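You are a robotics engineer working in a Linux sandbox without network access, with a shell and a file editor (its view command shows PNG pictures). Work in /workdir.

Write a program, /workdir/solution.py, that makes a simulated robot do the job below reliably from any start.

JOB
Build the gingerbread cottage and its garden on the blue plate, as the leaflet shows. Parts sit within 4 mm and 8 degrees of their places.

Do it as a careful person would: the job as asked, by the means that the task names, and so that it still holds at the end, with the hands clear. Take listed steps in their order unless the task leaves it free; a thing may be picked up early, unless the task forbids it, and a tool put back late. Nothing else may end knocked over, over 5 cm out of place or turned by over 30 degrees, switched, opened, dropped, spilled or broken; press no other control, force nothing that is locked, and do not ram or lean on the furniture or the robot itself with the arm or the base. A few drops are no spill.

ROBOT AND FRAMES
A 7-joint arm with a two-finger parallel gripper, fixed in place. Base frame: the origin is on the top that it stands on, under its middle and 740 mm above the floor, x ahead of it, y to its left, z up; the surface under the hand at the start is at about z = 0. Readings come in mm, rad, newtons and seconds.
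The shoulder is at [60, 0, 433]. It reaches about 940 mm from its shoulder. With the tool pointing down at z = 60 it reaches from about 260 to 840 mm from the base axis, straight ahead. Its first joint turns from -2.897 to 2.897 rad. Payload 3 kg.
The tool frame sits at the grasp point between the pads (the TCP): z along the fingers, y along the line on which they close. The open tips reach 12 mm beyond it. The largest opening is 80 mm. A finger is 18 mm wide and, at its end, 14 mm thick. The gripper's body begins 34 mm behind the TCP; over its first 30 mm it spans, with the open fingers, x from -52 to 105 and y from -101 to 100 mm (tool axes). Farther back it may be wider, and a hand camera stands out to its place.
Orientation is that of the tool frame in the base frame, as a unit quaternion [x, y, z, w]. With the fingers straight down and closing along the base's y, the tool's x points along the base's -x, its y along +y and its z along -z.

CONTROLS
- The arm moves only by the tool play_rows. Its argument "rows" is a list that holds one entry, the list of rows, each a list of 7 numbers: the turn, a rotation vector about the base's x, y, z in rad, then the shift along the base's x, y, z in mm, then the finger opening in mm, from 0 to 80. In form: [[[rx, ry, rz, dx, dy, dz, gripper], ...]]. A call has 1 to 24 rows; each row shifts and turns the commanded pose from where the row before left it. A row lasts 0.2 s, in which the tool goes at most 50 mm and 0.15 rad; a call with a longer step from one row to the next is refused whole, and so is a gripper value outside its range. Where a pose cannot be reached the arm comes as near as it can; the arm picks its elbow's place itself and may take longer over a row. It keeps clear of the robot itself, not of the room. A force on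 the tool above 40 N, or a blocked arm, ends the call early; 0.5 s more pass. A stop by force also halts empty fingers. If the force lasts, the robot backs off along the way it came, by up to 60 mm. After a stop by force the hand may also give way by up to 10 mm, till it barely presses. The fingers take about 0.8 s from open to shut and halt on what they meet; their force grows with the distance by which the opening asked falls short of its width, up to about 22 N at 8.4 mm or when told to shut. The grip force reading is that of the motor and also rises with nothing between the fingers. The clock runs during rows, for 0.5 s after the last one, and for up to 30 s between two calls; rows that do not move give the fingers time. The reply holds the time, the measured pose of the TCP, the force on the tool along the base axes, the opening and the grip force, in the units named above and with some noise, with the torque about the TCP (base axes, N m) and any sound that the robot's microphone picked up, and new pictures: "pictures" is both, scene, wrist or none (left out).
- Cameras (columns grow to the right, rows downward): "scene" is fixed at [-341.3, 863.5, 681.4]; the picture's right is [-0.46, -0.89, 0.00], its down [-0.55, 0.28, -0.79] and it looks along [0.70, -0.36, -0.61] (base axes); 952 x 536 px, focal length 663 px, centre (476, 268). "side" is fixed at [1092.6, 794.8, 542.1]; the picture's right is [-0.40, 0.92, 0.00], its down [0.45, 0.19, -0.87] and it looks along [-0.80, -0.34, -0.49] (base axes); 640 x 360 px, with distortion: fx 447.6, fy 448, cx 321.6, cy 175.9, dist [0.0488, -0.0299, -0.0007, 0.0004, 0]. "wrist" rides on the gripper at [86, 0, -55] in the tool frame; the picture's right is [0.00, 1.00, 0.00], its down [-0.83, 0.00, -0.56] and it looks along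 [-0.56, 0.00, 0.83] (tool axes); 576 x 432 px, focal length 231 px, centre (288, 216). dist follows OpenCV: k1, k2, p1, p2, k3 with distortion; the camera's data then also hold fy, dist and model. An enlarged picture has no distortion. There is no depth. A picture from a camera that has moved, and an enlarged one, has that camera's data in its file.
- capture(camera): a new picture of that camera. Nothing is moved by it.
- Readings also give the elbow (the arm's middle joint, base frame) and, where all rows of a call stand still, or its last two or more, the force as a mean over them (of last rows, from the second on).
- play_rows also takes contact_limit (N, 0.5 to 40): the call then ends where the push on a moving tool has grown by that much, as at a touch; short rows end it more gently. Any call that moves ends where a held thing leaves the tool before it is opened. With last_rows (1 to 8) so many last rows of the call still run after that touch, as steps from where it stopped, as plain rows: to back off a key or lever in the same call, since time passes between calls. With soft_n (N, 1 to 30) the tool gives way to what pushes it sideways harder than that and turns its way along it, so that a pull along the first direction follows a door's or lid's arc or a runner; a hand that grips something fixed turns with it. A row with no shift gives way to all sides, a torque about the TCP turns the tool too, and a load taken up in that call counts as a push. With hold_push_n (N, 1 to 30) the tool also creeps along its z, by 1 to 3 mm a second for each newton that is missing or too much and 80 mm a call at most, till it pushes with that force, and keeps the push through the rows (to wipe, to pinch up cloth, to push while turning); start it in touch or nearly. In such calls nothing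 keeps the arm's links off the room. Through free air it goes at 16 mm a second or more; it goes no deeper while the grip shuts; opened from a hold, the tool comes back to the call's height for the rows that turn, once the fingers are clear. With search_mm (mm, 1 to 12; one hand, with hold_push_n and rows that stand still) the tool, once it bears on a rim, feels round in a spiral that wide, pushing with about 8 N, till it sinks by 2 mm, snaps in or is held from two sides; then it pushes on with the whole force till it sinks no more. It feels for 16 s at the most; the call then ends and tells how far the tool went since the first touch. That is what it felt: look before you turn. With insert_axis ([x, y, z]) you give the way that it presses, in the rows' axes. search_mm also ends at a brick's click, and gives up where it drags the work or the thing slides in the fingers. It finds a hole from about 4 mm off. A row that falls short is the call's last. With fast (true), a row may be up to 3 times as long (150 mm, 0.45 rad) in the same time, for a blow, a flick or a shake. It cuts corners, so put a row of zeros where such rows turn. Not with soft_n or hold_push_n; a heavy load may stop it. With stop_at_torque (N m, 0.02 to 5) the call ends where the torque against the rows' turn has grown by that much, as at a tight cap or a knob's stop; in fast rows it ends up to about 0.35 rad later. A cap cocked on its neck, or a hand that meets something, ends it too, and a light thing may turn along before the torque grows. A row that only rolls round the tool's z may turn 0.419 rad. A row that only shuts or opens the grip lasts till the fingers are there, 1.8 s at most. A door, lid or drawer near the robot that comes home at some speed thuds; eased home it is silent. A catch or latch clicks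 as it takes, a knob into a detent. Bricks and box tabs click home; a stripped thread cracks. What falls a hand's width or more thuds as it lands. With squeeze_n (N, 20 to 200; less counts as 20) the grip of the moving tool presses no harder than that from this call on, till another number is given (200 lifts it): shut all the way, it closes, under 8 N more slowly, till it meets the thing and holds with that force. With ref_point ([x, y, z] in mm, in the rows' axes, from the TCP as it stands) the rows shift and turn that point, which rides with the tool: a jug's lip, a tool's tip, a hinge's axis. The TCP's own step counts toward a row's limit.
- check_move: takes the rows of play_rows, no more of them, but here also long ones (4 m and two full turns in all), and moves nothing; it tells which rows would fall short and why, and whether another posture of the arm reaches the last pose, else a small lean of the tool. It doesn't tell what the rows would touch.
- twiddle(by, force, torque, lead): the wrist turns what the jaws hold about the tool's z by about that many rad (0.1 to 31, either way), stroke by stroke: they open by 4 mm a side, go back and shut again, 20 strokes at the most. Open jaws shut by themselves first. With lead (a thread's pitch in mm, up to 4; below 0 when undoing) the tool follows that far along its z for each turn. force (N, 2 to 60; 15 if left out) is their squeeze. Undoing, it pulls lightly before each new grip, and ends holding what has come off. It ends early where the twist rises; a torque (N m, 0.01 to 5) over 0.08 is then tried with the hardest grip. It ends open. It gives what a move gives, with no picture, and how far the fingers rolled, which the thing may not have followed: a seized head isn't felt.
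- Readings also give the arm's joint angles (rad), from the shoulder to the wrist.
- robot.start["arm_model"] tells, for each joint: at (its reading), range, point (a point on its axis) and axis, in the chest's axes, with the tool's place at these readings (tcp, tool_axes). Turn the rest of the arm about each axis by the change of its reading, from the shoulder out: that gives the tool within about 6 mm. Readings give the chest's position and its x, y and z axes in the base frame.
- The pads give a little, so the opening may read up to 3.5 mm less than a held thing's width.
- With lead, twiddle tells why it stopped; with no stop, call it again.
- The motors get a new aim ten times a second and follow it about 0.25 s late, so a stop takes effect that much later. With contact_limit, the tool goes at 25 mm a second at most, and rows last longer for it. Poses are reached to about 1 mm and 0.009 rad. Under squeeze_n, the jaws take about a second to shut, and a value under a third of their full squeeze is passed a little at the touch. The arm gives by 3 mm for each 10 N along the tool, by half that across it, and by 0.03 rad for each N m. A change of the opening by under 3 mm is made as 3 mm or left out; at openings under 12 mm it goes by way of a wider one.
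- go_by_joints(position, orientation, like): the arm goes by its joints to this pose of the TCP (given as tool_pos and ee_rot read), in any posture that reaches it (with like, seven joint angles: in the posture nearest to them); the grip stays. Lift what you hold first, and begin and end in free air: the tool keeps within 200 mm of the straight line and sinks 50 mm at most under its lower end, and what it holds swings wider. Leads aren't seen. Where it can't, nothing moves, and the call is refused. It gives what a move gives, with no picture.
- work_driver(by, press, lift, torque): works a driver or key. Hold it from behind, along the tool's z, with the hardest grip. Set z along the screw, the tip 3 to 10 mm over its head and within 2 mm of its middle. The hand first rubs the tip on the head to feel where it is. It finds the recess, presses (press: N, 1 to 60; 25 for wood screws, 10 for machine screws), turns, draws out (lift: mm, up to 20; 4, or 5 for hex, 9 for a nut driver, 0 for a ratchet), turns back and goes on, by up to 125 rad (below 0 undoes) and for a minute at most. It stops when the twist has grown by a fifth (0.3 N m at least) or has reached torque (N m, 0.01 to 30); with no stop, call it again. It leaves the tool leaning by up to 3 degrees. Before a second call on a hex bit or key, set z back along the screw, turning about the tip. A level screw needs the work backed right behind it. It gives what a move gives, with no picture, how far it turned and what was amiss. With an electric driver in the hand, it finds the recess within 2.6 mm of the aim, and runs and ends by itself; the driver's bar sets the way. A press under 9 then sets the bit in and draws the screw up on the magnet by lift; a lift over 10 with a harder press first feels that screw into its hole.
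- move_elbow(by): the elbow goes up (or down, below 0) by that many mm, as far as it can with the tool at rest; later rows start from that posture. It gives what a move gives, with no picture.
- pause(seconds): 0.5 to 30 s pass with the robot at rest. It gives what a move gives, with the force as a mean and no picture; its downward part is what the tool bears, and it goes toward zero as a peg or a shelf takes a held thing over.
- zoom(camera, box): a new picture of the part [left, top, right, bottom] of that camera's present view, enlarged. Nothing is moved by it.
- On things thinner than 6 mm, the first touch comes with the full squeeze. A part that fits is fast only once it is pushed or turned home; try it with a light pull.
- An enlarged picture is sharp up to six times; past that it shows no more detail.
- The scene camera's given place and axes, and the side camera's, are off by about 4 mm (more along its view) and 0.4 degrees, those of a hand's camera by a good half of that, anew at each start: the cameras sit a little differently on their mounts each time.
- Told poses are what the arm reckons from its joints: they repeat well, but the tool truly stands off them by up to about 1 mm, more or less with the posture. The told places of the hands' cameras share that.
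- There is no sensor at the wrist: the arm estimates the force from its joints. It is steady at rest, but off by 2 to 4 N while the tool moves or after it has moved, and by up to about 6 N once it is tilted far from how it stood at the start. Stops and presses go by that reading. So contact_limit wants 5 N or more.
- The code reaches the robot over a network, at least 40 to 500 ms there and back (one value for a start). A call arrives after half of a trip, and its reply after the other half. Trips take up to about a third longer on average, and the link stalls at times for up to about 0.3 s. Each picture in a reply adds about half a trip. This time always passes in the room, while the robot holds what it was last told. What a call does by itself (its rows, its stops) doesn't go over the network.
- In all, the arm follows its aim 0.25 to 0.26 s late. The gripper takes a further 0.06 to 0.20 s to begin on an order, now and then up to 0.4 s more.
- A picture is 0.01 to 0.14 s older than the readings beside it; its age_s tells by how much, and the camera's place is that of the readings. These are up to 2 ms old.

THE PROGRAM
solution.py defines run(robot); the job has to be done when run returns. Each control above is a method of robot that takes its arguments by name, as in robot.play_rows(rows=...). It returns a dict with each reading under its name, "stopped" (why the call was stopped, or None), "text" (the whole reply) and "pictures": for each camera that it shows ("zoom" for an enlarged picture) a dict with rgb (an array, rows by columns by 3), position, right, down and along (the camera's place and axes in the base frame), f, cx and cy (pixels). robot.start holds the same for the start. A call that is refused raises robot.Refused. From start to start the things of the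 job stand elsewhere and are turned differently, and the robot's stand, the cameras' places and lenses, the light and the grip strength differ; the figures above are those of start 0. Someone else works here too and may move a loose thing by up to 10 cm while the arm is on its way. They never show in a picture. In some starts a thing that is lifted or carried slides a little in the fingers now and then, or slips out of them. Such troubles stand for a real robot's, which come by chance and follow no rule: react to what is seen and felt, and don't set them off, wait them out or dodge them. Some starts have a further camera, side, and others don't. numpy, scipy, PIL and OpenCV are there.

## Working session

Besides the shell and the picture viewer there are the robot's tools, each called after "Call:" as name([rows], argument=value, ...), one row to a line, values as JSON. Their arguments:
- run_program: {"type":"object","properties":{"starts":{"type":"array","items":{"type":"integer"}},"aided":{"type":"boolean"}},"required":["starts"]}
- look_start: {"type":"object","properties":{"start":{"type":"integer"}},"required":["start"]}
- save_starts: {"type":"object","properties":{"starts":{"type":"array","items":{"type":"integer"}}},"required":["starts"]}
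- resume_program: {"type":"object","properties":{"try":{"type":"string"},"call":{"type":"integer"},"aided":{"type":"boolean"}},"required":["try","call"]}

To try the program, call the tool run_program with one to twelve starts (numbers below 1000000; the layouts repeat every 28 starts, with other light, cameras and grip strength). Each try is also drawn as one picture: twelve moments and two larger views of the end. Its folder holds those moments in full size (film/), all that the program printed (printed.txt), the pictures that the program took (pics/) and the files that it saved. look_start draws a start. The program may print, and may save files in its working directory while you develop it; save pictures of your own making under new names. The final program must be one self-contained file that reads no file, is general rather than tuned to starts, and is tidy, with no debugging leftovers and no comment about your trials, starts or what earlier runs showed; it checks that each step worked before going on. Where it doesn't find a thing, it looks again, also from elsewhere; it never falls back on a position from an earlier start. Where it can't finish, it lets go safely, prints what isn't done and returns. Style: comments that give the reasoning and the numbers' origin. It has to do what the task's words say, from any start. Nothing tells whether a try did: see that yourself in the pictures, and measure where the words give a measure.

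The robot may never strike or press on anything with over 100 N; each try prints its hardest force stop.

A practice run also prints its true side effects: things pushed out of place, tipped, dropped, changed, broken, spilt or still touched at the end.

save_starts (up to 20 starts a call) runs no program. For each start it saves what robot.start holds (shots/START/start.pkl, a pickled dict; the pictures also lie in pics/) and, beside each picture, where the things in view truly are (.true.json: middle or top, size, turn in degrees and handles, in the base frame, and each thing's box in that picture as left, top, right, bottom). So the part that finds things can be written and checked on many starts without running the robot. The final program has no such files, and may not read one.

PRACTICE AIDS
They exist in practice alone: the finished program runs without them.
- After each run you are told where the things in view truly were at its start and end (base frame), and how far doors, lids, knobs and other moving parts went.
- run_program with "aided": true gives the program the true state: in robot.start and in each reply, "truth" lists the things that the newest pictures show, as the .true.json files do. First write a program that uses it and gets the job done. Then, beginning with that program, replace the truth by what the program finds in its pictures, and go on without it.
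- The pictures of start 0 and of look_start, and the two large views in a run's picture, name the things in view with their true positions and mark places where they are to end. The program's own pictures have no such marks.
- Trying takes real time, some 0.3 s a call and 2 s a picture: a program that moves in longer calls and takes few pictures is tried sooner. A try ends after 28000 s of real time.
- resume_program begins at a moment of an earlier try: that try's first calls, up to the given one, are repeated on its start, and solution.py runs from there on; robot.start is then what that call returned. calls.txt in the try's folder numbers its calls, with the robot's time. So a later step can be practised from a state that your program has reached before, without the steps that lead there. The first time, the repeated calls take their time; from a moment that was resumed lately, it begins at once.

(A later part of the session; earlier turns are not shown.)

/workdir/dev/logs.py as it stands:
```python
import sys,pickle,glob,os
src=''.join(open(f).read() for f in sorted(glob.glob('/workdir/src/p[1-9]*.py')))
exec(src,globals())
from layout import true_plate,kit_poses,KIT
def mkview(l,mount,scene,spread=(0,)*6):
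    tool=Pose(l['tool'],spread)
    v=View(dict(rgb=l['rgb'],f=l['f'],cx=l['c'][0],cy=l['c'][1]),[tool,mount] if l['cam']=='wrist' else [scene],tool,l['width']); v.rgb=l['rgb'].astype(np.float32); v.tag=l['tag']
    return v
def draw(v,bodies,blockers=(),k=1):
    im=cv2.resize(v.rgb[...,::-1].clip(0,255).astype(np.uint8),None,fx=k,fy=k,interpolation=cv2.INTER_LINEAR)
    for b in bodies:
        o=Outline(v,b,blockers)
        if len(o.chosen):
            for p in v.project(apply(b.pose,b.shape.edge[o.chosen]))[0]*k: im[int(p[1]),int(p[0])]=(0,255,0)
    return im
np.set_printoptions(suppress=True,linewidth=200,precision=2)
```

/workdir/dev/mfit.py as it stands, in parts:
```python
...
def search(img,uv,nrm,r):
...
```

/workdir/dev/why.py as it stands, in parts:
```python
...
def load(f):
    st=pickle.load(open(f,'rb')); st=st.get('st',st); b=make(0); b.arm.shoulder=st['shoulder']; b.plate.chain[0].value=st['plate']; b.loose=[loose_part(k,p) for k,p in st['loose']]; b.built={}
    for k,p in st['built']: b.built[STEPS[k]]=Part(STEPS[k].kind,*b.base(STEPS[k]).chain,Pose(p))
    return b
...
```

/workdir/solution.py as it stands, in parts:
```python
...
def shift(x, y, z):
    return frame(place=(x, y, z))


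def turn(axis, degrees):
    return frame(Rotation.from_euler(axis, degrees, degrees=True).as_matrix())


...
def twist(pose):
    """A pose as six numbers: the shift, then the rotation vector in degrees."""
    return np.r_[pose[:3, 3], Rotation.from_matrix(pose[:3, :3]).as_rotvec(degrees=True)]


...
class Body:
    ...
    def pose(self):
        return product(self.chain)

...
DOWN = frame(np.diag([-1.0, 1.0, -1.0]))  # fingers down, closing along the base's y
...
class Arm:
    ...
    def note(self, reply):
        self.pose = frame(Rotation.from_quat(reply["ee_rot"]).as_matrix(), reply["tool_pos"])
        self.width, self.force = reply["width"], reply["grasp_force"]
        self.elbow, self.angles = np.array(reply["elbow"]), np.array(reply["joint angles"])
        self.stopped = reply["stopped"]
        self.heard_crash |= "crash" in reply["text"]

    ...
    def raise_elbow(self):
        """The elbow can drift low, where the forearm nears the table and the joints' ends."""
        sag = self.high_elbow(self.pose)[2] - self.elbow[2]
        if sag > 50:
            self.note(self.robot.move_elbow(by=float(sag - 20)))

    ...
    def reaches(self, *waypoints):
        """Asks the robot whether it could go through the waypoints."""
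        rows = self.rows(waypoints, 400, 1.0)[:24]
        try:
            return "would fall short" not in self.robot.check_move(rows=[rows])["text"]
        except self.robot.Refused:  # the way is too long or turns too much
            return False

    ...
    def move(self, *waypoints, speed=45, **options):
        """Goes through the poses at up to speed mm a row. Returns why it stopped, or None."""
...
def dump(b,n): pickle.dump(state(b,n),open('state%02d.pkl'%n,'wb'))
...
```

```bash
cd /workdir && for s in 32 44 47; do echo "== $s"; grep -n -B9 -A3 "TROUBLE" runs/052_start$s/log.txt | grep -v "loose 0.[89]\|loose 1.0" | sed 's/plate \[[^]]*\] //; s/  */ /g' | cut -c1-170; done
```

```text
== 32
7- 56 104 plan g0 0.0 seat 0.8s
11-113 184 pinch 50 9.8 9.5 9.0 9.8 9.8 9.5 9.2 8.4 7.8/1.9 8.1 8.1/0.5 8.1 8.1 8.1 10.1 10.1 10.1 10.1 10.1 10.1 10.1 8.1 8.1 8.4 7.8/2.9
12-118 191 held 0.80 0.91 sl [ 1.3 -0.3] part [-0.2 -0. -0.2 0. 0.1 -0. ] ERR [ 0. 0. -2.] tilt 0/0 gain 1.0
13-122 194 held 0.79 0.87 sl [ 1.1 -0.6] part [-0.2 -0. -0.2 0. 0.1 -0. ] ERR [ 0. 0. -3.] tilt 0/0 gain 1.0
14-123 198 move {'speed': 2.5, 'contact_limit': 10} err [-0.2 0.2 1.3] [ 0.1 -0.3 -0.1] w 7.8 1.8
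15-126 198 held 0.81 0.43 sl [-0.9 0.7] part [-0.2 -0. -0.2 0. 0.1 -0. ] ERR! [ 2. -0. 5.] tilt 7/1 gain 0.3
16:126 198 TROUBLE gable it did not go in [ 0. 59.2 81.8]
17-135 207 held 0.80 0.91 sl [-2.1 0.3] part [ 3.1 0. -3. 0.1 7.7 -0.2] ERR! [-5. 0. 2.] tilt 8/8 gain 2.2
18-140 212 held 0.80 0.88 sl [-1.8 0.6] part [ 3.1 0. -3. 0.1 7.7 -0.2] ERR! [-4. -0. 2.] tilt 0/0 gain 0.4
19-141 216 move {'speed': 2.5, 'contact_limit': 10} err [ 0.1 -0. 0.6] [-0. -0.1 -0. ] w 7.8 2.0
--
42-198 291 plan g0 0.0 seat 1.0s
46-211 310 pinch 6 9.8 9.5 7.8/2.9
47-216 313 held 0.82 0.92 sl [0.2 0.4] part [ 0.2 -0.2 0.5 0.1 1.4 0. ] ERR [ 0. 0. -1.] tilt 2/1 gain 5.1
48-220 317 held 0.78 0.93 sl [0.7 0. ] part [ 0.2 -0.2 0.5 0.1 1.4 0. ] ERR [-1. -0. -2.] tilt 1/1 gain 3.0
49-221 320 move {'speed': 2.5, 'contact_limit': 10} err [0.2 1.7 1.2] [-0.1 -0.3 0.1] w 7.8 2.7
50-224 320 held 0.78 0.87 sl [-1.1 1. ] part [ 1.5 -0. -2.8 0. 8.9 -0.1] ERR! [-3. -0. 1.] tilt 7/7 gain 3.0
51:224 320 TROUBLE gable it did not go in [ -0.6 -28.2 82.3]
52-233 329 held 0.91 0.89 sl [-0.8 1.5] part [ 1.5 -0. -2.8 0. 8.9 -0.1] ERR! [-3. 0. 2.] tilt 0/0 gain 1.0
53-237 333 held 0.89 0.94 sl [0.1 2. ] part [-0.4 -0. -2.5 0.1 9.1 -0.1] ERR [-1. 0. 1.] tilt 0/0 gain 3.6
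54-239 338 move {'speed': 2.5, 'contact_limit': 10} err [ 0.4 -0. 0.1] [ 0. 0.5 -0.1] w 7.8 2.8
--
112-468 637 held 0.71 0.81 sl [0.8 1. ] part [ 0.4 -0. 1.1 -0.1 -0.4 -0.2] ERR [ 0. -0. -1.] tilt 35/35 gain 2.6
113-469 642 move {'speed': 2.5, 'contact_limit': 10} err [0.6 0.4 0.3] [-0.4 0.1 -0.3] w 8.1 2.9
114-472 642 held 0.92 0.97 sl [1.3 1.8] part [ 0.6 -0. 1. -0.9 -0.7 -0. ] ERR [ 1. -0. -1.] tilt 37/36 gain 5.2
115-473 645 grip 24 -> 24.1 0.2 force [1.4, 1.2, 2.3] [1.5, 1.2, 0.5] moved [ 0. -0.5 -0.3]
116-477 647 built 0.85 0.95 sl [1.3 1.4] part [-0.4 -1.2 0.5 -0. 0. -0.1] ERR [ 0. 0. -1.] tilt 50/50
117-477 647 STEP 6 ridge real 747 [ 1.1 0.6 -0.2 2. 0.7 1.1 -1.1]
118-479 651 plan g0 5.7 seat 0.4s
119-480 654 move {} err [ 1.7 -0.7 -0.8] [-0.3 0.1 0. ] w 26.9 0.1
120-482 656 loose 0.08 [-0.3 0.3 -0. -0.1] ERR! [67. 4. 2.] tilt 0/0
121:482 656 TROUBLE ridge it is not where it was [ 2.2 -161. 75.6]
122-496 674 review dropped {} unbuilt [] pos 0.89 2/0 roo 0.97 1/1 roo 1.00 1/1
123-496 674 seek 1 missing [] 7s ('ridge', [-97.0, -169.0, -10.0], 'ERR [-1. -0. 2.] tilt 0/0')
124-496 674 STEP 6 ridge real 773 [ 1.7 0.5 -0.5 1.9 0.3 0.8 0.7]
--
238-827 1130 grip 0 -> 10.4 17.9 force [-1.0, 2.9, 1.3] [-1.0, 2.4, 0.9] moved [-0.5 -0.4 0.1]
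239-833 1139 held 0.84 0.88 sl [ 1.1 -0.2] part [-0.3 -0.1 -0.5 -0.3 1. 0.1] ERR! [ 310. 36. -105.] tilt 0/1 gain 10.0
240-837 1145 held 0.85 0.92 sl [1.6 1.5] part [-0.3 -0.1 -0.5 -0.3 1. 0.1] ERR! [309. 36. -25.] tilt 0/0 gain 0.5
241-838 1148 STOP play_rows stopped in row 6: touch [-0.1, 0.1, 2.1] [349.2, 551.2, 61.4] 10.4 18.0
242-838 1148 move {'speed': 2.5, 'contact_limit': 10} err [0.4 0.5 9.6] [ 0.2 -0.1 -0.1] w 10.4 18.0
243-841 1148 held 0.85 0.90 sl [1. 1.4] part [-0.3 -0.1 -0.5 -0.3 1. 0.1] ERR! [309. 36. -19.] tilt 0/0 gain 1.3
244:841 1148 TROUBLE post it did not go in [-31.1 -93.8 45.1]
245-850 1157 held 0.85 0.88 sl [ 0.6 -0.1] part [-0.3 -0.1 -0.5 -0.3 1. 0.1] ERR! [ 309. 36. -106.] tilt 0/0 gain -1.3
246-854 1163 held 0.84 0.92 sl [1. 1.5] part [-0.3 -0.1 -0.5 -0.3 1. 0.1] ERR! [310. 35. -25.] tilt 0/0 gain 1.8
247-855 1167 move {'speed': 2.5, 'contact_limit': 10} err [-0.1 0.2 0.5] [ 0. -0.1 0.3] w 10.4 18.1
== 44
105-354 410 held 0.93 0.94 sl [ 0.5 -0.2] part [-0. 0. -0.1 -0. -0. -0. ] ERR [ 0. 0. -1.] tilt 0/0 gain 0.5
106-355 413 move {'speed': 2.5, 'contact_limit': 10} err [ 0.5 0.4 -0.2] [-0.3 0.1 -0.1] w 17.5 3.2
107-358 413 held 0.93 0.93 sl [ 0.7 -0.3] part [-0. 0. -0.1 -0. -0. -0. ] ERR [-0. 1. -1.] tilt 0/0 gain 1.2
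108-359 415 grip 25.1 -> 25.4 0.1 force [-1.0, 0.7, 0.8] [-0.8, 0.9, -0.9] moved [-0.3 -0. 0.2]
109-363 417 built 0.91 1.00 sl [ 0.2 -0.2] part [-0.3 0.2 0.1 0.4 0.1 -0. ] ERR [ 0. -0. -1.] tilt 0/0
110-363 417 STEP 8 gumdrop real 547 [ 1. 0.3 0. 2.5 0. 0.4 -0.6]
111-365 419 plan g0 0.1 seat 1.0s
113-370 427 loose 0.00 [ 0. 0. 0. -0.] ERR! [-61. -45. -1.] tilt 0/0
114:370 427 TROUBLE gumdrop it is not where it was [ 288.9 -127.8 31.2]
115-385 444 review dropped {} unbuilt [] tre 0.88 0/0 tre 0.80 0/0 doo 0.91 0/1 rac 0.89 0/0
116-385 444 seek 1 missing [] 5s ('gumdrop', [350.0, -83.0, -8.0], 'ERR [ 0. 0. -1.] tilt 0/0')
117-385 444 STEP 8 gumdrop real 572 [ 1.6 0.2 0.2 2.2 -0.1 0.7 1. ]
--
129-416 484 STEP 9 gumdrop real 616 [ 1. 0.3 0.1 2.4 -0.1 0.5 -0.5]
130-418 486 plan g0 0.1 seat 1.2s
134-428 499 pinch 3 23.1 19.1 17.2/5.3
135-430 503 STOP play_rows stopped in row 11: the held thing left the tool [-0.1, -1.7, -2.5] [207.6, 541.8, 131.2] 16.2 0.0
136-430 503 TEXT ['heard: thud']
137-430 503 move {'speed': 25} err [-98.1 65.7 -60.7] [0.1 0.1 0.1] w 16.2 0.0
138:430 503 TROUBLE gumdrop stopped in row 11: the held thing left the tool; the command [ 97.8 -86.2 114.8]
139-433 504 grip 25.0 -> 25.1 0.0 force [-0.1, -1.7, -2.5] [-0.6, -0.6, -2.5] moved [ 0. -0.3 0.2]
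140-444 516 review dropped {} unbuilt [] tre 0.83 0/1 doo 0.94 0/1 rac 0.87 0/0 roo 0.97 1/0 rid 0.90 1/0
141-444 516 seek 1 missing [] 4s ('gumdrop', [102.0, -88.0, -0.0], 'ERR [-1. 0. -0.] tilt 0/0')
--
220-660 768 grip 0 -> 10.6 18.2 force [-0.3, 0.8, -0.7] [-0.4, 0.8, -0.7] moved [ 0.1 -0.2 -0.1]
221-666 776 held 0.87 0.96 sl [ 0.1 -0.1] part [-0.5 0. -0.4 0.1 0.6 -0.1] ERR! [ 310. 44. -107.] tilt 0/0 gain 4.8
222-670 781 held 0.89 0.97 sl [0.2 0. ] part [-0.5 0. -0.4 0.1 0.6 -0.1] ERR! [310. 44. -25.] tilt 0/0 gain -0.2
223-671 784 STOP play_rows stopped in row 6: touch [0.5, 0.1, -0.8] [337.0, 550.5, 61.4] 10.6 18.6
224-671 784 move {'speed': 2.5, 'contact_limit': 10} err [1.1 0.5 9.6] [ 0.1 -0.2 -0.2] w 10.6 18.6
225-674 784 held 0.89 0.97 sl [ 0.3 -0.2] part [-0.7 0. -0.4 0.2 -1.8 -0.1] ERR! [309. 45. -18.] tilt 0/2 gain 4.1
226:674 784 TROUBLE post it did not go in [-31.7 -94.2 45.1]
227-683 790 held 0.87 0.99 sl [-0. -0.2] part [-0.7 0. -0.4 0.2 -1.8 -0.1] ERR! [ 310. 45. -101.] tilt 0/0 gain 0.2
228-687 795 held 0.90 0.98 sl [0.3 0.1] part [-0.7 0. -0.4 0.2 -1.8 -0.1] ERR! [309. 44. -25.] tilt 0/0 gain -0.0
229-688 797 STOP play_rows stopped in row 6: touch [-0.8, 0.4, -1.8] [337.3, 550.9, 61.1] 10.6 18.4
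230-688 797 move {'speed': 2.5, 'contact_limit': 10} err [1.4 0.8 9.3] [-0.1 -0.3 0. ] w 10.6 18.4
231-691 797 held 0.89 0.97 sl [ 0.3 -0.1] part [-0.7 0.1 -0.4 0.2 -4.2 -0.1] ERR! [309. 44. -18.] tilt 0/3 gain 3.9
232:691 797 TROUBLE post it did not go in [-31.7 -94.7 44.6]
233-700 804 held 0.86 0.98 sl [-0. -0.2] part [-0.7 0.1 -0.4 0.2 -4.2 -0.1] ERR! [ 310. 44. -101.] tilt 0/0 gain -0.2
234-704 808 held 0.89 0.97 sl [ 0.5 -0. ] part [-0.7 0.1 -0.4 0.2 -4.2 -0.1] ERR! [311. 44. -26.] tilt 0/0 gain 0.3
235-705 811 move {'speed': 2.5, 'contact_limit': 10} err [ 0.5 -0.1 -0.4] [-0.3 0. 0.1] w 10.6 18.5
== 47
213-663 1007 grip 0 -> 9.9 20.2 force [-0.8, 0.0, -0.8] [-1.0, -0.1, -0.7] moved [-0.1 0.1 -0. ]
214-669 1018 held 0.83 0.98 sl [ 0.3 -0.2] part [-0. 0. -0.7 -0. 0.1 0. ] ERR! [368. 48. -69.] tilt 0/0 gain 0.8
215-673 1023 held 0.77 0.97 sl [ 0.2 -0.1] part [-0. 0. -0.7 -0. 0.1 0. ] ERR! [369. 48. -25.] tilt 0/0 gain 0.8
216-674 1027 STOP play_rows stopped in row 6: touch [-0.9, -0.7, -1.5] [252.2, 551.4, 61.4] 10.1 20.2
217-674 1027 move {'speed': 2.5, 'contact_limit': 10} err [0.3 0.6 9.8] [-0.1 -0.1 -0. ] w 10.1 20.2
218-677 1027 held 0.75 0.99 sl [ 0.2 -0.1] part [-0. 0. -0.8 -0. 0.1 0. ] ERR! [369. 47. -18.] tilt 0/0 gain 0.8
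219:677 1027 TROUBLE post it did not go in [ 29.6 -94. 44.8]
220-686 1036 held 0.82 0.97 sl [-0. 0.3] part [-0. 0. -0.8 -0. 0.1 0. ] ERR! [370. 48. -68.] tilt 0/0 gain 0.8
221-690 1041 held 0.78 0.96 sl [0.1 0.1] part [-0. 0. -0.8 -0. 0.1 0. ] ERR! [370. 48. -26.] tilt 0/0 gain 0.3
222-691 1046 move {'speed': 2.5, 'contact_limit': 10} err [0.1 0. 0.1] [-0.1 0.1 -0.3] w 9.9 20.2
```

```bash
cd /workdir && grep -h "move {'speed': 2.5" runs/052_*/log.txt | sed 's/.*err \[\([^]]*\)\].*/\1/' | python3 -c "
import sys,numpy as np
E=np.array([[float(v) for v in l.split()] for l in sys.stdin]); d=np.hypot(E[:,0],E[:,1]); print(len(E),np.percentile(d,[50,75,90,97,100]),E.mean(0),E.std(0))"
head -8 runs/052_start32/log.txt | cut -c1-250; grep -h "^.* cal " runs/052_*/log.txt | cut -c1-200
cat > dev/exp_track.py <<'EOF'

import pickle
def run(robot):
    arm=Arm(robot); D=[]; rnd=np.random.default_rng(0)
    def rec(tag,goal): D.append((tag,(arm.pose-goal)[:3,3].copy(),twist(inv(goal)@arm.pose)[3:]))
    def mv(tag,goal,**k): arm.move(goal,**k); rec(tag,goal)
    for name,P in (('down',shift(300,430,220)@turn('z',90)@DOWN),('door',shift(283,505,230)@turn('z',-90)@DOWN@turn('y',46)),('post',shift(350,550,220)@turn('z',0)@DOWN@turn('y',-15))):
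        if not arm.reaches(P): P=shift(*P[:3,3])@turn('z',180)@shift(*-P[:3,3])@P
        arm.move(P); arm.raise_elbow(); D.append((name,arm.pose[:3,3],arm.pose[:3,2]))
        for i in range(12):
            a=rnd.uniform(0,6.3)
            arm.move(shift(30*np.cos(a),30*np.sin(a),13)@P,speed=25)
            if name=='door': mv('top',shift(0,35,3)@P,speed=25)
            else: mv('top',shift(0,0,13)@P,speed=25)
            mv('entry',P,speed=10,contact_limit=10)
            if i%3==0:
                mv('A',shift(0,0,-17)@P,speed=2.5,contact_limit=10); arm.note(robot.pause(seconds=2)); rec('wait',shift(0,0,-17)@P)
            elif i%3==1:
                for z in (3,6,9,17): mv('B%d'%z,shift(0,0,-z)@P,speed=2.5,contact_limit=10)
            else:
                for z in (3,6,9,17): mv('C%d'%z,shift(0,0,-z)@P,speed=2.5)
    pickle.dump(D,open('D.pkl','wb'))
EOF
cat src/p[1-3]*.py dev/exp_track.py > solution.py
```

```text
130 [0.58309519 0.76157731 1.02077981 1.30781912 1.71172428] [0.13461538 0.17846154 0.79230769] [0.46768029 0.45976325 1.86401615]
 18   26  grip 80 -> 80.1 0.1 force [0.8, 1.0, 0.4] [0.8, 1.0, 0.3] moved [-0.2 -0.3 -0.1]
 21   28  grip 30 -> 30.0 0.1 force [0.8, 1.0, 0.3] [0.6, 0.8, 0.1] moved [-0.1 -0.5 -0.3]
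 22   28 cal 0.65 [ 1.2 -0.3 -1.6 -0.2 -0.2  0.3] [ 0.2 -2.8 -2.3  0.4  0.2 -0.3] [318.8 456.9  15.5]
 24   36 ELBOW go_by_joints None [ 0.4  0.3  0.7  2.3 -0.3  0.7 -0.6] [ 1.   0.2  0.   2.3 -0.   0.6 -0.8] 727.0
 54   70  seek 22 missing [] 91s
 54   70 STEP 0 gable real 158 [ 1.4 -0.   0.3  2.5  0.   0.6  1.1]
 56  104  plan g0 0.0 seat 0.8s
 59  109  loose 0.92 [-0.4  1.1  0.2  0.1] ERR [-1.  0. -1.] tilt 0/0
 22   28 cal 0.65 [ 1.2 -0.3 -1.6 -0.2 -0.2  0.3] [ 0.2 -2.8 -2.3  0.4  0.2 -0.3] [318.8 456.9  15.5]
 22   28 cal 0.87 [ 1.1 -0.5  2.6 -0.1 -0.1 -0.1] [-0.1  1.  -4.3 -0.   0.1  0. ] [331.1 445.6  16.5]
 22   26 cal 0.86 [-1.2 -0.8  0.5 -0.1  0.1 -0.1] [ 0.3  0.7 -0.3 -0.2  0.1  0.2] [303.9 450.2  16.9]
 22   24 cal 0.88 [ 1.3  1.1 -1.9 -0.   0.  -0.2] [-1.  -3.4  1.5 -0.2 -0.   0.1] [305.8 455.8  16.2]
 22   32 cal 0.88 [ 0.7  0.7 -2.4 -0.   0.  -0.1] [-0.9 -1.3  3.4  0.1  0.   0.1] [283.2 458.   16.2]
 22   29 cal 0.70 [-2.5 -0.5 -0.9 -0.   0.3  0.5] [ 0.9 -1.   5.3 -0.5  0.  -0.5] [286.2 451.2  17.6]
```

Call:
run_program(starts=[47,32])

```text
start 47: the program ran to its end; ended at 424 s after 238 calls; force stops 0; side effects: none; picture: runs/053_start47/film.png
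truly, at the start (base frame, mm): cottage plate middle [283.0, 458.0, 28.0], turned -179.0 degrees; gingerbread gable middle [519.0, 417.0, 67.0], turned -179.0 degrees; gingerbread gable middle [520.0, 367.0, 67.0], turned -179.0 degrees; gingerbread wall middle [517.0, 517.0, 46.0], turned -179.0 degrees; gingerbread wall middle [518.0, 467.0, 46.0], turned -179.0 degrees; gingerbread roof panel middle [49.0, 409.0, 42.0], turned -179.0 degrees; gingerbread roof panel middle [50.0, 359.0, 42.0], turned -179.0 degrees; wafer ridge middle [281.0, 618.0, 23.0], turned -89.0 degrees; orange gumdrop middle [111.0, 590.0, 17.0], turned -179.0 degrees; orange gumdrop middle [56.0, 590.0, 17.0], turned -179.0 degrees; orange gumdrop middle [1.0, 589.0, 17.0], turned -179.0 degrees; biscuit door middle [47.0, 509.0, 39.0], turned -179.0 degrees; biscuit tree middle [82.0, 460.0, 53.0], turned -179.0 degrees; biscuit tree middle [14.0, 459.0, 53.0], turned -179.0 degrees; fudge chimney middle [-75.0, 368.0, 71.0], turned -179.0 degrees; peppermint post middle [621.0, 598.0, 28.0], turned -179.0 degrees
truly, at the end (base frame, mm): cottage plate middle [283.0, 458.0, 28.0], turned -179.0 degrees; gingerbread gable middle [519.0, 417.0, 67.0], turned -179.0 degrees; gingerbread gable middle [520.0, 367.0, 67.0], turned -179.0 degrees; gingerbread wall middle [517.0, 517.0, 46.0], turned -179.0 degrees; gingerbread wall middle [518.0, 467.0, 46.0], turned -179.0 degrees; gingerbread roof panel middle [49.0, 409.0, 42.0], turned -179.0 degrees; gingerbread roof panel middle [50.0, 359.0, 42.0], turned -179.0 degrees; wafer ridge middle [281.0, 618.0, 23.0], turned -89.0 degrees; orange gumdrop middle [111.0, 590.0, 17.0], turned -179.0 degrees; orange gumdrop middle [56.0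, 590.0, 17.0], turned -179.0 degrees; orange gumdrop middle [1.0, 589.0, 17.0], turned -179.0 degrees; biscuit door middle [47.0, 509.0, 39.0], turned -179.0 degrees; biscuit tree middle [82.0, 460.0, 53.0], turned -179.0 degrees; biscuit tree middle [14.0, 459.0, 53.0], turned -179.0 degrees; fudge chimney middle [-75.0, 368.0, 71.0], turned -179.0 degrees; peppermint post middle [621.0, 598.0, 28.0], turned -179.0 degrees

start 32: the program ran to its end; ended at 398 s after 238 calls; force stops 0; side effects: none; picture: runs/053_start32/film.png
truly, at the start (base frame, mm): cottage plate middle [315.0, 458.0, 28.0], turned 179.0 degrees; gingerbread gable middle [549.0, 408.0, 67.0], turned 179.0 degrees; gingerbread gable middle [548.0, 358.0, 67.0], turned 179.0 degrees; gingerbread wall middle [552.0, 508.0, 46.0], turned 179.0 degrees; gingerbread wall middle [550.0, 458.0, 46.0], turned 179.0 degrees; gingerbread roof panel middle [80.0, 418.0, 42.0], turned 179.0 degrees; gingerbread roof panel middle [78.0, 368.0, 42.0], turned 179.0 degrees; wafer ridge middle [319.0, 618.0, 23.0], turned -91.0 degrees; orange gumdrop middle [148.0, 596.0, 17.0], turned 179.0 degrees; orange gumdrop middle [93.0, 597.0, 17.0], turned 179.0 degrees; orange gumdrop middle [38.0, 599.0, 17.0], turned 179.0 degrees; biscuit door middle [82.0, 518.0, 39.0], turned 179.0 degrees; biscuit tree middle [115.0, 467.0, 53.0], turned 179.0 degrees; biscuit tree middle [47.0, 468.0, 53.0], turned 179.0 degrees; fudge chimney middle [-46.0, 380.0, 71.0], turned 179.0 degrees; peppermint post middle [658.0, 586.0, 28.0], turned 179.0 degrees
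truly, at the end (base frame, mm): cottage plate middle [315.0, 458.0, 28.0], turned 179.0 degrees; gingerbread gable middle [549.0, 408.0, 67.0], turned 179.0 degrees; gingerbread gable middle [548.0, 358.0, 67.0], turned 179.0 degrees; gingerbread wall middle [552.0, 508.0, 46.0], turned 179.0 degrees; gingerbread wall middle [550.0, 458.0, 46.0], turned 179.0 degrees; gingerbread roof panel middle [80.0, 418.0, 42.0], turned 179.0 degrees; gingerbread roof panel middle [78.0, 368.0, 42.0], turned 179.0 degrees; wafer ridge middle [319.0, 618.0, 23.0], turned -91.0 degrees; orange gumdrop middle [148.0, 596.0, 17.0], turned 179.0 degrees; orange gumdrop middle [93.0, 597.0, 17.0], turned 179.0 degrees; orange gumdrop middle [38.0, 599.0, 17.0], turned 179.0 degrees; biscuit door middle [82.0, 518.0, 39.0], turned 179.0 degrees; biscuit tree middle [115.0, 467.0, 53.0], turned 179.0 degrees; biscuit tree middle [47.0, 468.0, 53.0], turned 179.0 degrees; fudge chimney middle [-46.0, 380.0, 71.0], turned 179.0 degrees; peppermint post middle [658.0, 586.0, 28.0], turned 179.0 degrees
```

```bash
cd /workdir && python3 - <<'EOF'
import pickle,numpy as np,collections
np.set_printoptions(suppress=True,precision=1,linewidth=200,floatmode='fixed')
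for s in (47,32):
    D=pickle.load(open('runs/053_start%d/D.pkl'%s,'rb')); G=collections.OrderedDict()
    for t,e,r in D:
        if t in('down','door','post'): name=t; continue
        G.setdefault(name,collections.OrderedDict()).setdefault(t,[]).append(np.r_[e,r])
    for n,g in G.items():
        print(s,n)
        for t,v in g.items(): v=np.array(v); print('   %-6s'%t,'mean',v.mean(0),'sd',v.std(0)[:3], *(v[:,:2] if len(v)<5 else []))
EOF
```

```text
47 down
   top    mean [ 0.1  0.0  0.1 -0.1 -0.0 -0.0] sd [0.3 0.5 0.5]
   entry  mean [ 0.0 -0.1 -0.0 -0.0  0.0 -0.0] sd [0.3 0.3 0.5]
   A      mean [-0.1  0.1 -0.4  0.2  0.1  0.1] sd [0.4 0.1 0.3] [0.2 0.1] [ 0.1 -0.1] [0.0 0.3] [-0.9  0.1]
   wait   mean [-0.2  0.1 -0.4  0.2  0.1  0.1] sd [0.4 0.1 0.3] [ 0.1 -0.1] [0.0 0.1] [-0.1  0.3] [-1.0  0.2]
   B3     mean [ 0.0 -0.1 -0.2  0.0  0.0  0.1] sd [0.2 0.2 0.5] [ 0.0 -0.1] [-0.2  0.0] [ 0.4 -0.4] [-0.2  0.2]
   B6     mean [-0.3  0.0  0.4  0.0  0.0 -0.1] sd [0.2 0.1 0.5] [-0.1 -0.1] [-0.2  0.0] [-0.7  0.1] [-0.2  0.2]
   B9     mean [ 0.3  0.2 -0.3 -0.1 -0.1  0.1] sd [0.3 0.4 0.4] [0.0 0.3] [0.3 0.8] [ 0.1 -0.3] [0.9 0.1]
   B17    mean [ 0.1 -0.4  0.1 -0.0  0.0 -0.1] sd [0.3 0.6 0.2] [ 0.5 -0.5] [ 0.0 -1.2] [0.4 0.6] [-0.3 -0.5]
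   C3     mean [-0.1  0.1  0.2  0.1  0.1 -0.1] sd [0.4 0.5 0.1] [ 0.5 -0.3] [-0.1  0.8] [-0.5  0.3] [-0.3 -0.4]
   C6     mean [ 0.0 -0.0  0.0 -0.1  0.0  0.1] sd [0.4 0.2 0.4] [-0.4  0.2] [-0.2 -0.2] [ 0.6 -0.3] [0.0 0.1]
   C9     mean [ 0.0  0.2  0.1  0.1  0.1 -0.0] sd [0.2 0.2 0.3] [-0.2  0.1] [0.2 0.0] [-0.1  0.2] [0.2 0.5]
   C17    mean [-0.2 -0.0 -0.3  0.1  0.1 -0.0] sd [0.2 0.2 0.4] [0.0 0.1] [-0.3 -0.1] [0.0 0.2] [-0.4 -0.4]
47 door
   top    mean [ 0.1 -0.0 -0.2  0.1 -0.1  0.1] sd [0.2 0.3 0.3]
   entry  mean [ 0.1 -0.1  0.1  0.0  0.1 -0.1] sd [0.4 0.5 0.4]
   A      mean [ 0.0  0.1  0.1 -0.0 -0.0  0.1] sd [0.3 0.4 0.7] [-0.3  0.2] [-0.2  0.2] [ 0.3 -0.6] [0.2 0.6]
   wait   mean [ 0.0  0.1  0.2 -0.1  0.0  0.1] sd [0.3 0.5 0.7] [-0.3  0.2] [-0.2  0.2] [ 0.3 -0.7] [0.3 0.6]
   B3     mean [ 0.4 -0.1  0.1  0.1  0.1 -0.0] sd [0.2 0.3 0.4] [ 0.7 -0.5] [0.4 0.0] [ 0.3 -0.2] [0.3 0.2]
   B6     mean [-0.2  0.1 -0.2 -0.1 -0.1  0.0] sd [0.5 0.2 0.3] [-0.3  0.3] [0.6 0.0] [-0.5  0.2] [-0.8 -0.1]
   B9     mean [ 0.3  0.0  0.2 -0.1 -0.0 -0.0] sd [0.5 0.2 0.2] [-0.3 -0.1] [-0.1  0.3] [ 0.9 -0.3] [0.6 0.2]
   B17    mean [-0.3  0.0  0.1 -0.0  0.1 -0.1] sd [0.5 0.3 0.2] [-0.4  0.1] [-1.0 -0.4] [-0.1  0.5] [ 0.3 -0.1]
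   C3     mean [-0.5  0.3  0.1 -0.2 -0.1  0.0] sd [0.5 0.3 0.3] [-0.7  0.3] [-0.7  0.0] [0.4 0.8] [-0.8  0.2]
   C6     mean [ 0.3 -0.3  0.0  0.0  0.1  0.1] sd [0.4 0.3 0.3] [ 0.1 -0.5] [ 0.6 -0.2] [-0.4  0.0] [ 0.7 -0.7]
   C9     mean [-0.4  0.0 -0.4 -0.0 -0.0  0.0] sd [0.4 0.5 0.2] [-0.1 -0.2] [-0.5  0.5] [-0.1 -0.6] [-1.0  0.5]
   C17    mean [0.3 0.2 0.6 0.1 0.1 0.0] sd [0.1 0.1 0.2] [0.4 0.4] [0.4 0.1] [0.2 0.3] [0.1 0.2]
47 post
   top    mean [-0.1 -0.1  0.0 -0.0  0.1 -0.0] sd [0.4 0.4 0.4]
   entry  mean [ 0.3 -0.1 -0.2  0.0 -0.0 -0.2] sd [0.4 0.4 0.5]
   A      mean [ 0.1  0.5  0.3 -0.0 -0.2  0.1] sd [0.5 0.1 0.4] [-0.4  0.5] [0.8 0.5] [-0.3  0.7] [0.2 0.3]
   wait   mean [ 0.0  0.5  0.5 -0.0 -0.2  0.1] sd [0.5 0.1 0.3] [-0.5  0.5] [0.8 0.6] [-0.4  0.7] [0.2 0.3]
   B3     mean [-0.1  0.2  0.5 -0.1 -0.1  0.2] sd [0.1 0.4 0.4] [ 0.0 -0.2] [-0.1  0.8] [-0.2  0.2] [-0.2  0.2]
   B6     mean [0.1 0.1 0.1 0.0 0.2 0.0] sd [0.3 0.3 0.4] [0.0 0.1] [ 0.6 -0.4] [0.1 0.4] [-0.3  0.4]
   B9     mean [ 0.1 -0.2 -0.6  0.0  0.0 -0.1] sd [0.5 0.3 0.4] [0.0 0.3] [-0.3 -0.2] [-0.1 -0.2] [ 0.9 -0.5]
   B17    mean [-0.3  0.0  0.4 -0.1  0.0  0.0] sd [0.4 0.2 0.3] [0.2 0.1] [-0.4  0.0] [-0.3 -0.3] [-0.9  0.2]
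   C3     mean [-0.5  0.3  0.7  0.2 -0.1  0.1] sd [0.3 0.2 0.2] [-0.4 -0.1] [-0.9  0.5] [-0.6  0.5] [-0.2  0.3]
   C6     mean [ 0.0  0.1 -0.2 -0.1 -0.0  0.0] sd [0.4 0.3 0.4] [-0.2 -0.3] [0.7 0.4] [-0.3  0.0] [-0.2  0.3]
   C9     mean [ 0.2  0.1 -0.2 -0.1  0.1 -0.2] sd [0.3 0.5 0.3] [0.5 0.6] [ 0.0 -0.4] [0.5 0.5] [-0.1 -0.3]
   C17    mean [-0.1 -0.2 -0.1 -0.0  0.1 -0.1] sd [0.3 0.2 0.5] [-0.3 -0.3] [ 0.0 -0.5] [0.4 0.0] [-0.4 -0.2]
32 down
   top    mean [-0.1  0.2 -0.1 -0.0  0.1 -0.1] sd [0.2 0.5 0.3]
   entry  mean [-0.0  0.2  0.1 -0.0 -0.1  0.1] sd [0.4 0.4 0.3]
   A      mean [-0.2  0.2  0.4  0.0  0.0  0.1] sd [0.5 0.4 0.2] [ 0.3 -0.3] [-0.8  0.5] [-0.7  0.2] [0.2 0.6]
   wait   mean [-0.3  0.2  0.4  0.0  0.0  0.1] sd [0.5 0.4 0.1] [ 0.2 -0.3] [-0.8  0.5] [-0.8  0.1] [0.1 0.7]
   B3     mean [-0.2 -0.4 -0.2  0.0 -0.1  0.1] sd [0.5 0.4 0.2] [-0.9 -0.6] [ 0.4 -0.6] [-0.1 -0.6] [-0.3  0.4]
   B6     mean [ 0.2 -0.0  0.2  0.1 -0.1 -0.0] sd [0.6 0.2 0.3] [ 1.0 -0.1] [-0.6  0.4] [-0.1 -0.2] [ 0.6 -0.2]
   B9     mean [-0.1  0.2 -0.1 -0.1 -0.0 -0.0] sd [0.5 0.5 0.4] [-0.7  0.9] [ 0.5 -0.4] [ 0.2 -0.1] [-0.4  0.6]
   B17    mean [ 0.1 -0.2  0.1 -0.0 -0.0  0.1] sd [0.1 0.5 0.6] [ 0.3 -0.1] [0.1 0.4] [0.0 0.1] [ 0.0 -1.0]
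   C3     mean [ 0.2 -0.1  0.1  0.1 -0.0 -0.1] sd [0.2 0.5 0.6] [0.5 0.5] [0.1 0.0] [ 0.0 -0.8] [0.4 0.0]
   C6     mean [ 0.0 -0.2  0.2 -0.1  0.0 -0.0] sd [0.2 0.3 0.7] [ 0.0 -0.5] [-0.3 -0.1] [0.3 0.3] [ 0.0 -0.5]
   C9     mean [ 0.2 -0.0  0.3  0.0 -0.0  0.0] sd [0.2 0.3 0.5] [ 0.0 -0.5] [0.2 0.2] [ 0.3 -0.1] [0.5 0.3]
   C17    mean [-0.3 -0.2 -0.3 -0.0 -0.1  0.0] sd [0.4 0.2 0.1] [-0.4  0.1] [ 0.2 -0.1] [-0.9 -0.2] [-0.2 -0.5]
32 door
   top    mean [-0.2 -0.1 -0.2 -0.0 -0.0  0.0] sd [0.4 0.5 0.6]
   entry  mean [ 0.3  0.1  0.3  0.0  0.1 -0.1] sd [0.5 0.3 0.3]
   A      mean [ 0.2 -0.0 -0.5  0.2  0.1  0.0] sd [0.4 0.2 0.3] [-0.1  0.2] [ 0.8 -0.3] [-0.3  0.0] [0.3 0.0]
   wait   mean [ 0.2 -0.0 -0.4  0.1  0.1  0.0] sd [0.5 0.1 0.2] [-0.2  0.1] [ 1.0 -0.2] [-0.2  0.0] [ 0.3 -0.1]
   B3     mean [-0.1 -0.3 -0.2  0.2  0.1 -0.1] sd [0.3 0.1 0.2] [-0.1 -0.4] [ 0.0 -0.2] [-0.5 -0.3] [ 0.4 -0.2]
   B6     mean [-0.1  0.3 -0.1 -0.1 -0.0 -0.0] sd [0.3 0.2 0.4] [0.5 0.3] [-0.4  0.0] [-0.2  0.6] [-0.2  0.2]
   B9     mean [ 0.1  0.1  0.2 -0.1  0.1  0.2] sd [0.2 0.1 0.4] [0.4 0.2] [-0.1 -0.1] [-0.2  0.3] [0.2 0.1]
   B17    mean [ 0.1 -0.3 -0.1  0.2 -0.1 -0.1] sd [0.2 0.2 0.3] [ 0.0 -0.6] [-0.2 -0.3] [ 0.3 -0.2] [ 0.4 -0.2]
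   C3     mean [-0.0 -0.3 -0.1 -0.1  0.0  0.1] sd [0.2 0.4 0.3] [-0.3  0.4] [ 0.2 -0.6] [ 0.0 -0.5] [ 0.0 -0.4]
   C6     mean [-0.5 -0.1  0.1 -0.1 -0.0  0.1] sd [0.3 0.4 0.2] [-0.5 -0.6] [-0.9  0.3] [-0.1 -0.4] [-0.7  0.4]
   C9     mean [ 0.3  0.0 -0.1  0.0 -0.1 -0.2] sd [0.2 0.3 0.1] [0.1 0.1] [ 0.2 -0.4] [0.7 0.4] [0.1 0.0]
   C17    mean [-0.2  0.0 -0.2  0.1  0.1 -0.1] sd [0.1 0.2 0.2] [-0.2  0.2] [-0.4  0.1] [-0.3  0.0] [-0.1 -0.3]
32 post
   top    mean [ 0.1 -0.1 -0.3  0.1  0.0 -0.0] sd [0.3 0.4 0.4]
   entry  mean [-0.0  0.2  0.2 -0.1 -0.0  0.0] sd [0.5 0.3 0.5]
   A      mean [-0.1 -0.2 -0.2 -0.1  0.0  0.0] sd [0.4 0.2 0.1] [-0.3 -0.5] [-0.6  0.0] [0.5 0.0] [ 0.1 -0.3]
   wait   mean [-0.1 -0.1  0.1 -0.1  0.0  0.0] sd [0.4 0.2 0.2] [-0.3 -0.5] [-0.7  0.1] [0.5 0.1] [ 0.0 -0.1]
   B3     mean [ 0.1 -0.2 -0.0  0.1 -0.1  0.1] sd [0.4 0.4 0.4] [ 0.7 -0.7] [-0.2  0.1] [0.2 0.3] [-0.4 -0.3]
   B6     mean [-0.1  0.6  0.2 -0.1  0.1 -0.0] sd [0.2 0.5 0.3] [-0.2  1.1] [ 0.2 -0.1] [-0.2  0.2] [-0.1  1.1]
   B9     mean [ 0.2 -0.1 -0.1  0.1  0.1 -0.1] sd [0.3 0.3 0.4] [ 0.5 -0.5] [0.4 0.1] [-0.3  0.2] [ 0.2 -0.4]
   B17    mean [ 0.2 -0.2 -0.3 -0.1  0.0  0.1] sd [0.7 0.3 0.3] [-0.8 -0.1] [0.5 0.1] [ 1.1 -0.2] [ 0.1 -0.8]
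   C3     mean [ 0.2 -0.4  0.1  0.1 -0.1  0.0] sd [0.3 0.5 0.5] [-0.3  0.3] [ 0.5 -1.0] [ 0.4 -0.6] [ 0.2 -0.2]
   C6     mean [ 0.1  0.2  0.1 -0.1  0.4  0.2] sd [0.5 0.5 0.3] [ 0.8 -0.5] [0.2 0.3] [0.1 0.8] [-0.7  0.4]
   C9     mean [-0.1 -0.1  0.1  0.0 -0.1 -0.1] sd [0.3 0.5 0.5] [-0.3 -0.5] [-0.1  0.7] [-0.3 -0.3] [ 0.4 -0.2]
   C17    mean [-0.1 -0.1 -0.3  0.1 -0.1  0.0] sd [0.3 0.2 0.1] [0.2 0.3] [-0.4 -0.2] [-0.4 -0.2] [ 0.3 -0.3]
```

```bash
cd /workdir && ls runs/052_start32/pics | head -40; cat runs/052_start32/pics/$(ls runs/052_start32/pics | grep json | sed -n 8p) | head -c 900; echo; head -24 runs/052_start32/calls.txt | cut -c1-150; cat dev/tcal.py | head -50
```

```text
000_scene.json
000_scene.png
000_side.json
000_side.png
000_wrist.json
000_wrist.png
002_zoom.json
002_zoom.png
003_zoom.json
003_zoom.png
007_zoom.json
007_zoom.png
008_zoom.json
008_zoom.png
010_zoom.json
010_zoom.png
013_zoom.json
013_zoom.png
015_zoom.json
015_zoom.png
018_zoom.json
018_zoom.png
020_zoom.json
020_zoom.png
023_zoom.json
023_zoom.png
024_zoom.json
024_zoom.png
026_zoom.json
026_zoom.png
033_zoom.json
033_zoom.png
036_zoom.json
036_zoom.png
040_zoom.json
040_zoom.png
041_zoom.json
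041_zoom.png
044_zoom.json
044_zoom.png
{"position": [204.6, 456.5, 247.4], "right": [-0.0026, 1.0, -0.0047], "down": [0.8291, 0.0047, 0.5591], "along": [0.5591, -0.0024, -0.8291], "f": 406.4, "cx": 281.9, "cy": 333.7, "age_s": 0.094}
1 0.9 s play_rows
2 1.2 s zoom
3 1.7 s zoom
4 3.7 s check_move
5 6.1 s play_rows
6 6.4 s zoom
7 6.9 s zoom
8 9.5 s play_rows
9 9.9 s zoom
10 12.1 s play_rows
11 12.4 s zoom
12 16.4 s play_rows
13 16.7 s zoom
14 20.6 s play_rows
15 21.0 s zoom
16 23.9 s play_rows
17 24.3 s zoom
18 26.0 s play_rows
19 26.3 s zoom
20 26.7 s zoom
21 28.5 s play_rows
22 28.8 s zoom
23 34.2 s play_rows
24 36.3 s go_by_joints
from logs import *
import json
def pics(d):
    out=[]
    for f in sorted(glob.glob(d+'/pics/*_zoom.json')):
        p=json.load(open(f)); p['file']=f[:-4]+'png'; out.append(p)
    return out
def rd(p): p['rgb']=cv2.imread(p['file'])[...,::-1]; return p
if __name__=='__main__':
    d='../runs/028_start1'; P=pics(d); st=pickle.load(open(d+'/state00.pkl','rb'))
    mount=Pose(MOUNT,(2,2,3,.3,.3,.3)); V=[]
    for p,w in zip(P[4:12],[80]*5+[80.2,80.2,30.4]):
        tool=Pose(shift(*-st['off'])@camera_pose(p)@inv(MOUNT)); V.append(View(rd(p),[tool,mount],tool,w))
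    T=st['plate']; plate=Body(PLATE,Pose(shift(*T[:3,3])@turn('z',heading(T[:,0]))))
    sights=[(v,plate) for v in V[:5]]; links=[plate.chain[0].loosen(5,5,3,.1,.1,2),mount]+[v.tool.loosen(.3,.3,.3,.02,.02,.02) for v in V[:5]]
    print(adjust(sights,links,(5,5,4,3,2,2)),twist(inv(MOUNT)@mount.value),mount.doubt,twist(turn('z',180)@plate.pose))
    F=[(v,f) for v in V[5:] for f in v.fingers]; sp,mount.spread=mount.spread,np.array([1.,2,3,0,0,0]); hunt(F,mount,5); print(twist(inv(MOUNT)@mount.value)); print(adjust(F,[mount],(1.5,1,1)),twist(inv(MOUNT)@mount.value)); mount.spread=sp
    print(adjust(sights+F,links,(3,2,1.5,1,1,.7)),twist(inv(MOUNT)@mount.value),support(outlines(sights,())),support(outlines(F,())),twist(turn('z',180)@plate.pose))
    ims=[draw(v,[plate]+v.fingers) for v in (V[0],V[2],V[5],V[7])]; cv2.imwrite('a.jpg',np.vstack([np.hstack(ims[:2]),np.hstack(ims[2:])]),[1,90])
```

```bash
cd /workdir && python3 - <<'EOF'
import glob,re,collections,numpy as np
M=collections.defaultdict(list)
for f in sorted(glob.glob('runs/052_*/log.txt')+glob.glob('runs/036_*/log.txt')):
    k=None
    for l in open(f):
        m=re.search(r'STEP \d+ (\w+)',l)
        if m: k=m.group(1)
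        m=re.search(r' built (\S+) (\S+) plate',l)
        if m: M[k].append(float(m.group(2)))
for k,v in M.items(): print(k,len(v),sorted(v)[:10],np.median(v))
EOF
```

```text
gable 21 [0.83, 0.9, 0.92, 0.93, 0.93, 0.94, 0.94, 0.95, 0.95, 0.95] 0.96
wall 19 [0.8, 0.92, 0.93, 0.96, 0.96, 0.96, 0.96, 0.96, 0.97, 0.97] 0.97
roof 18 [0.91, 0.92, 0.92, 0.93, 0.94, 0.94, 0.95, 0.96, 0.96, 0.96] 0.96
ridge 9 [0.9, 0.92, 0.93, 0.94, 0.94, 0.94, 0.94, 0.95, 0.96] 0.94
gumdrop 27 [0.99, 0.99, 0.99, 1.0, 1.0, 1.0, 1.0, 1.0, 1.0, 1.0] 1.0
chimney 9 [0.85, 0.87, 0.88, 0.88, 0.89, 0.9, 0.91, 0.91, 0.92] 0.89
door 9 [0.56, 0.82, 0.92, 0.93, 0.94, 0.96, 0.96, 0.97, 0.98] 0.94
tree 18 [0.87, 0.87, 0.87, 0.89, 0.89, 0.89, 0.9, 0.9, 0.9, 0.9] 0.9
post 36 [0.84, 0.84, 0.88, 0.91, 0.93, 0.93, 0.94, 0.94, 0.94, 0.94] 0.96
stem 9 [1.0, 1.0, 1.0, 1.0, 1.0, 1.0, 1.0, 1.0, 1.0] 1.0
cap 9 [0.75, 0.85, 0.95, 0.98, 1.0, 1.0, 1.0, 1.0, 1.0] 1.0
```

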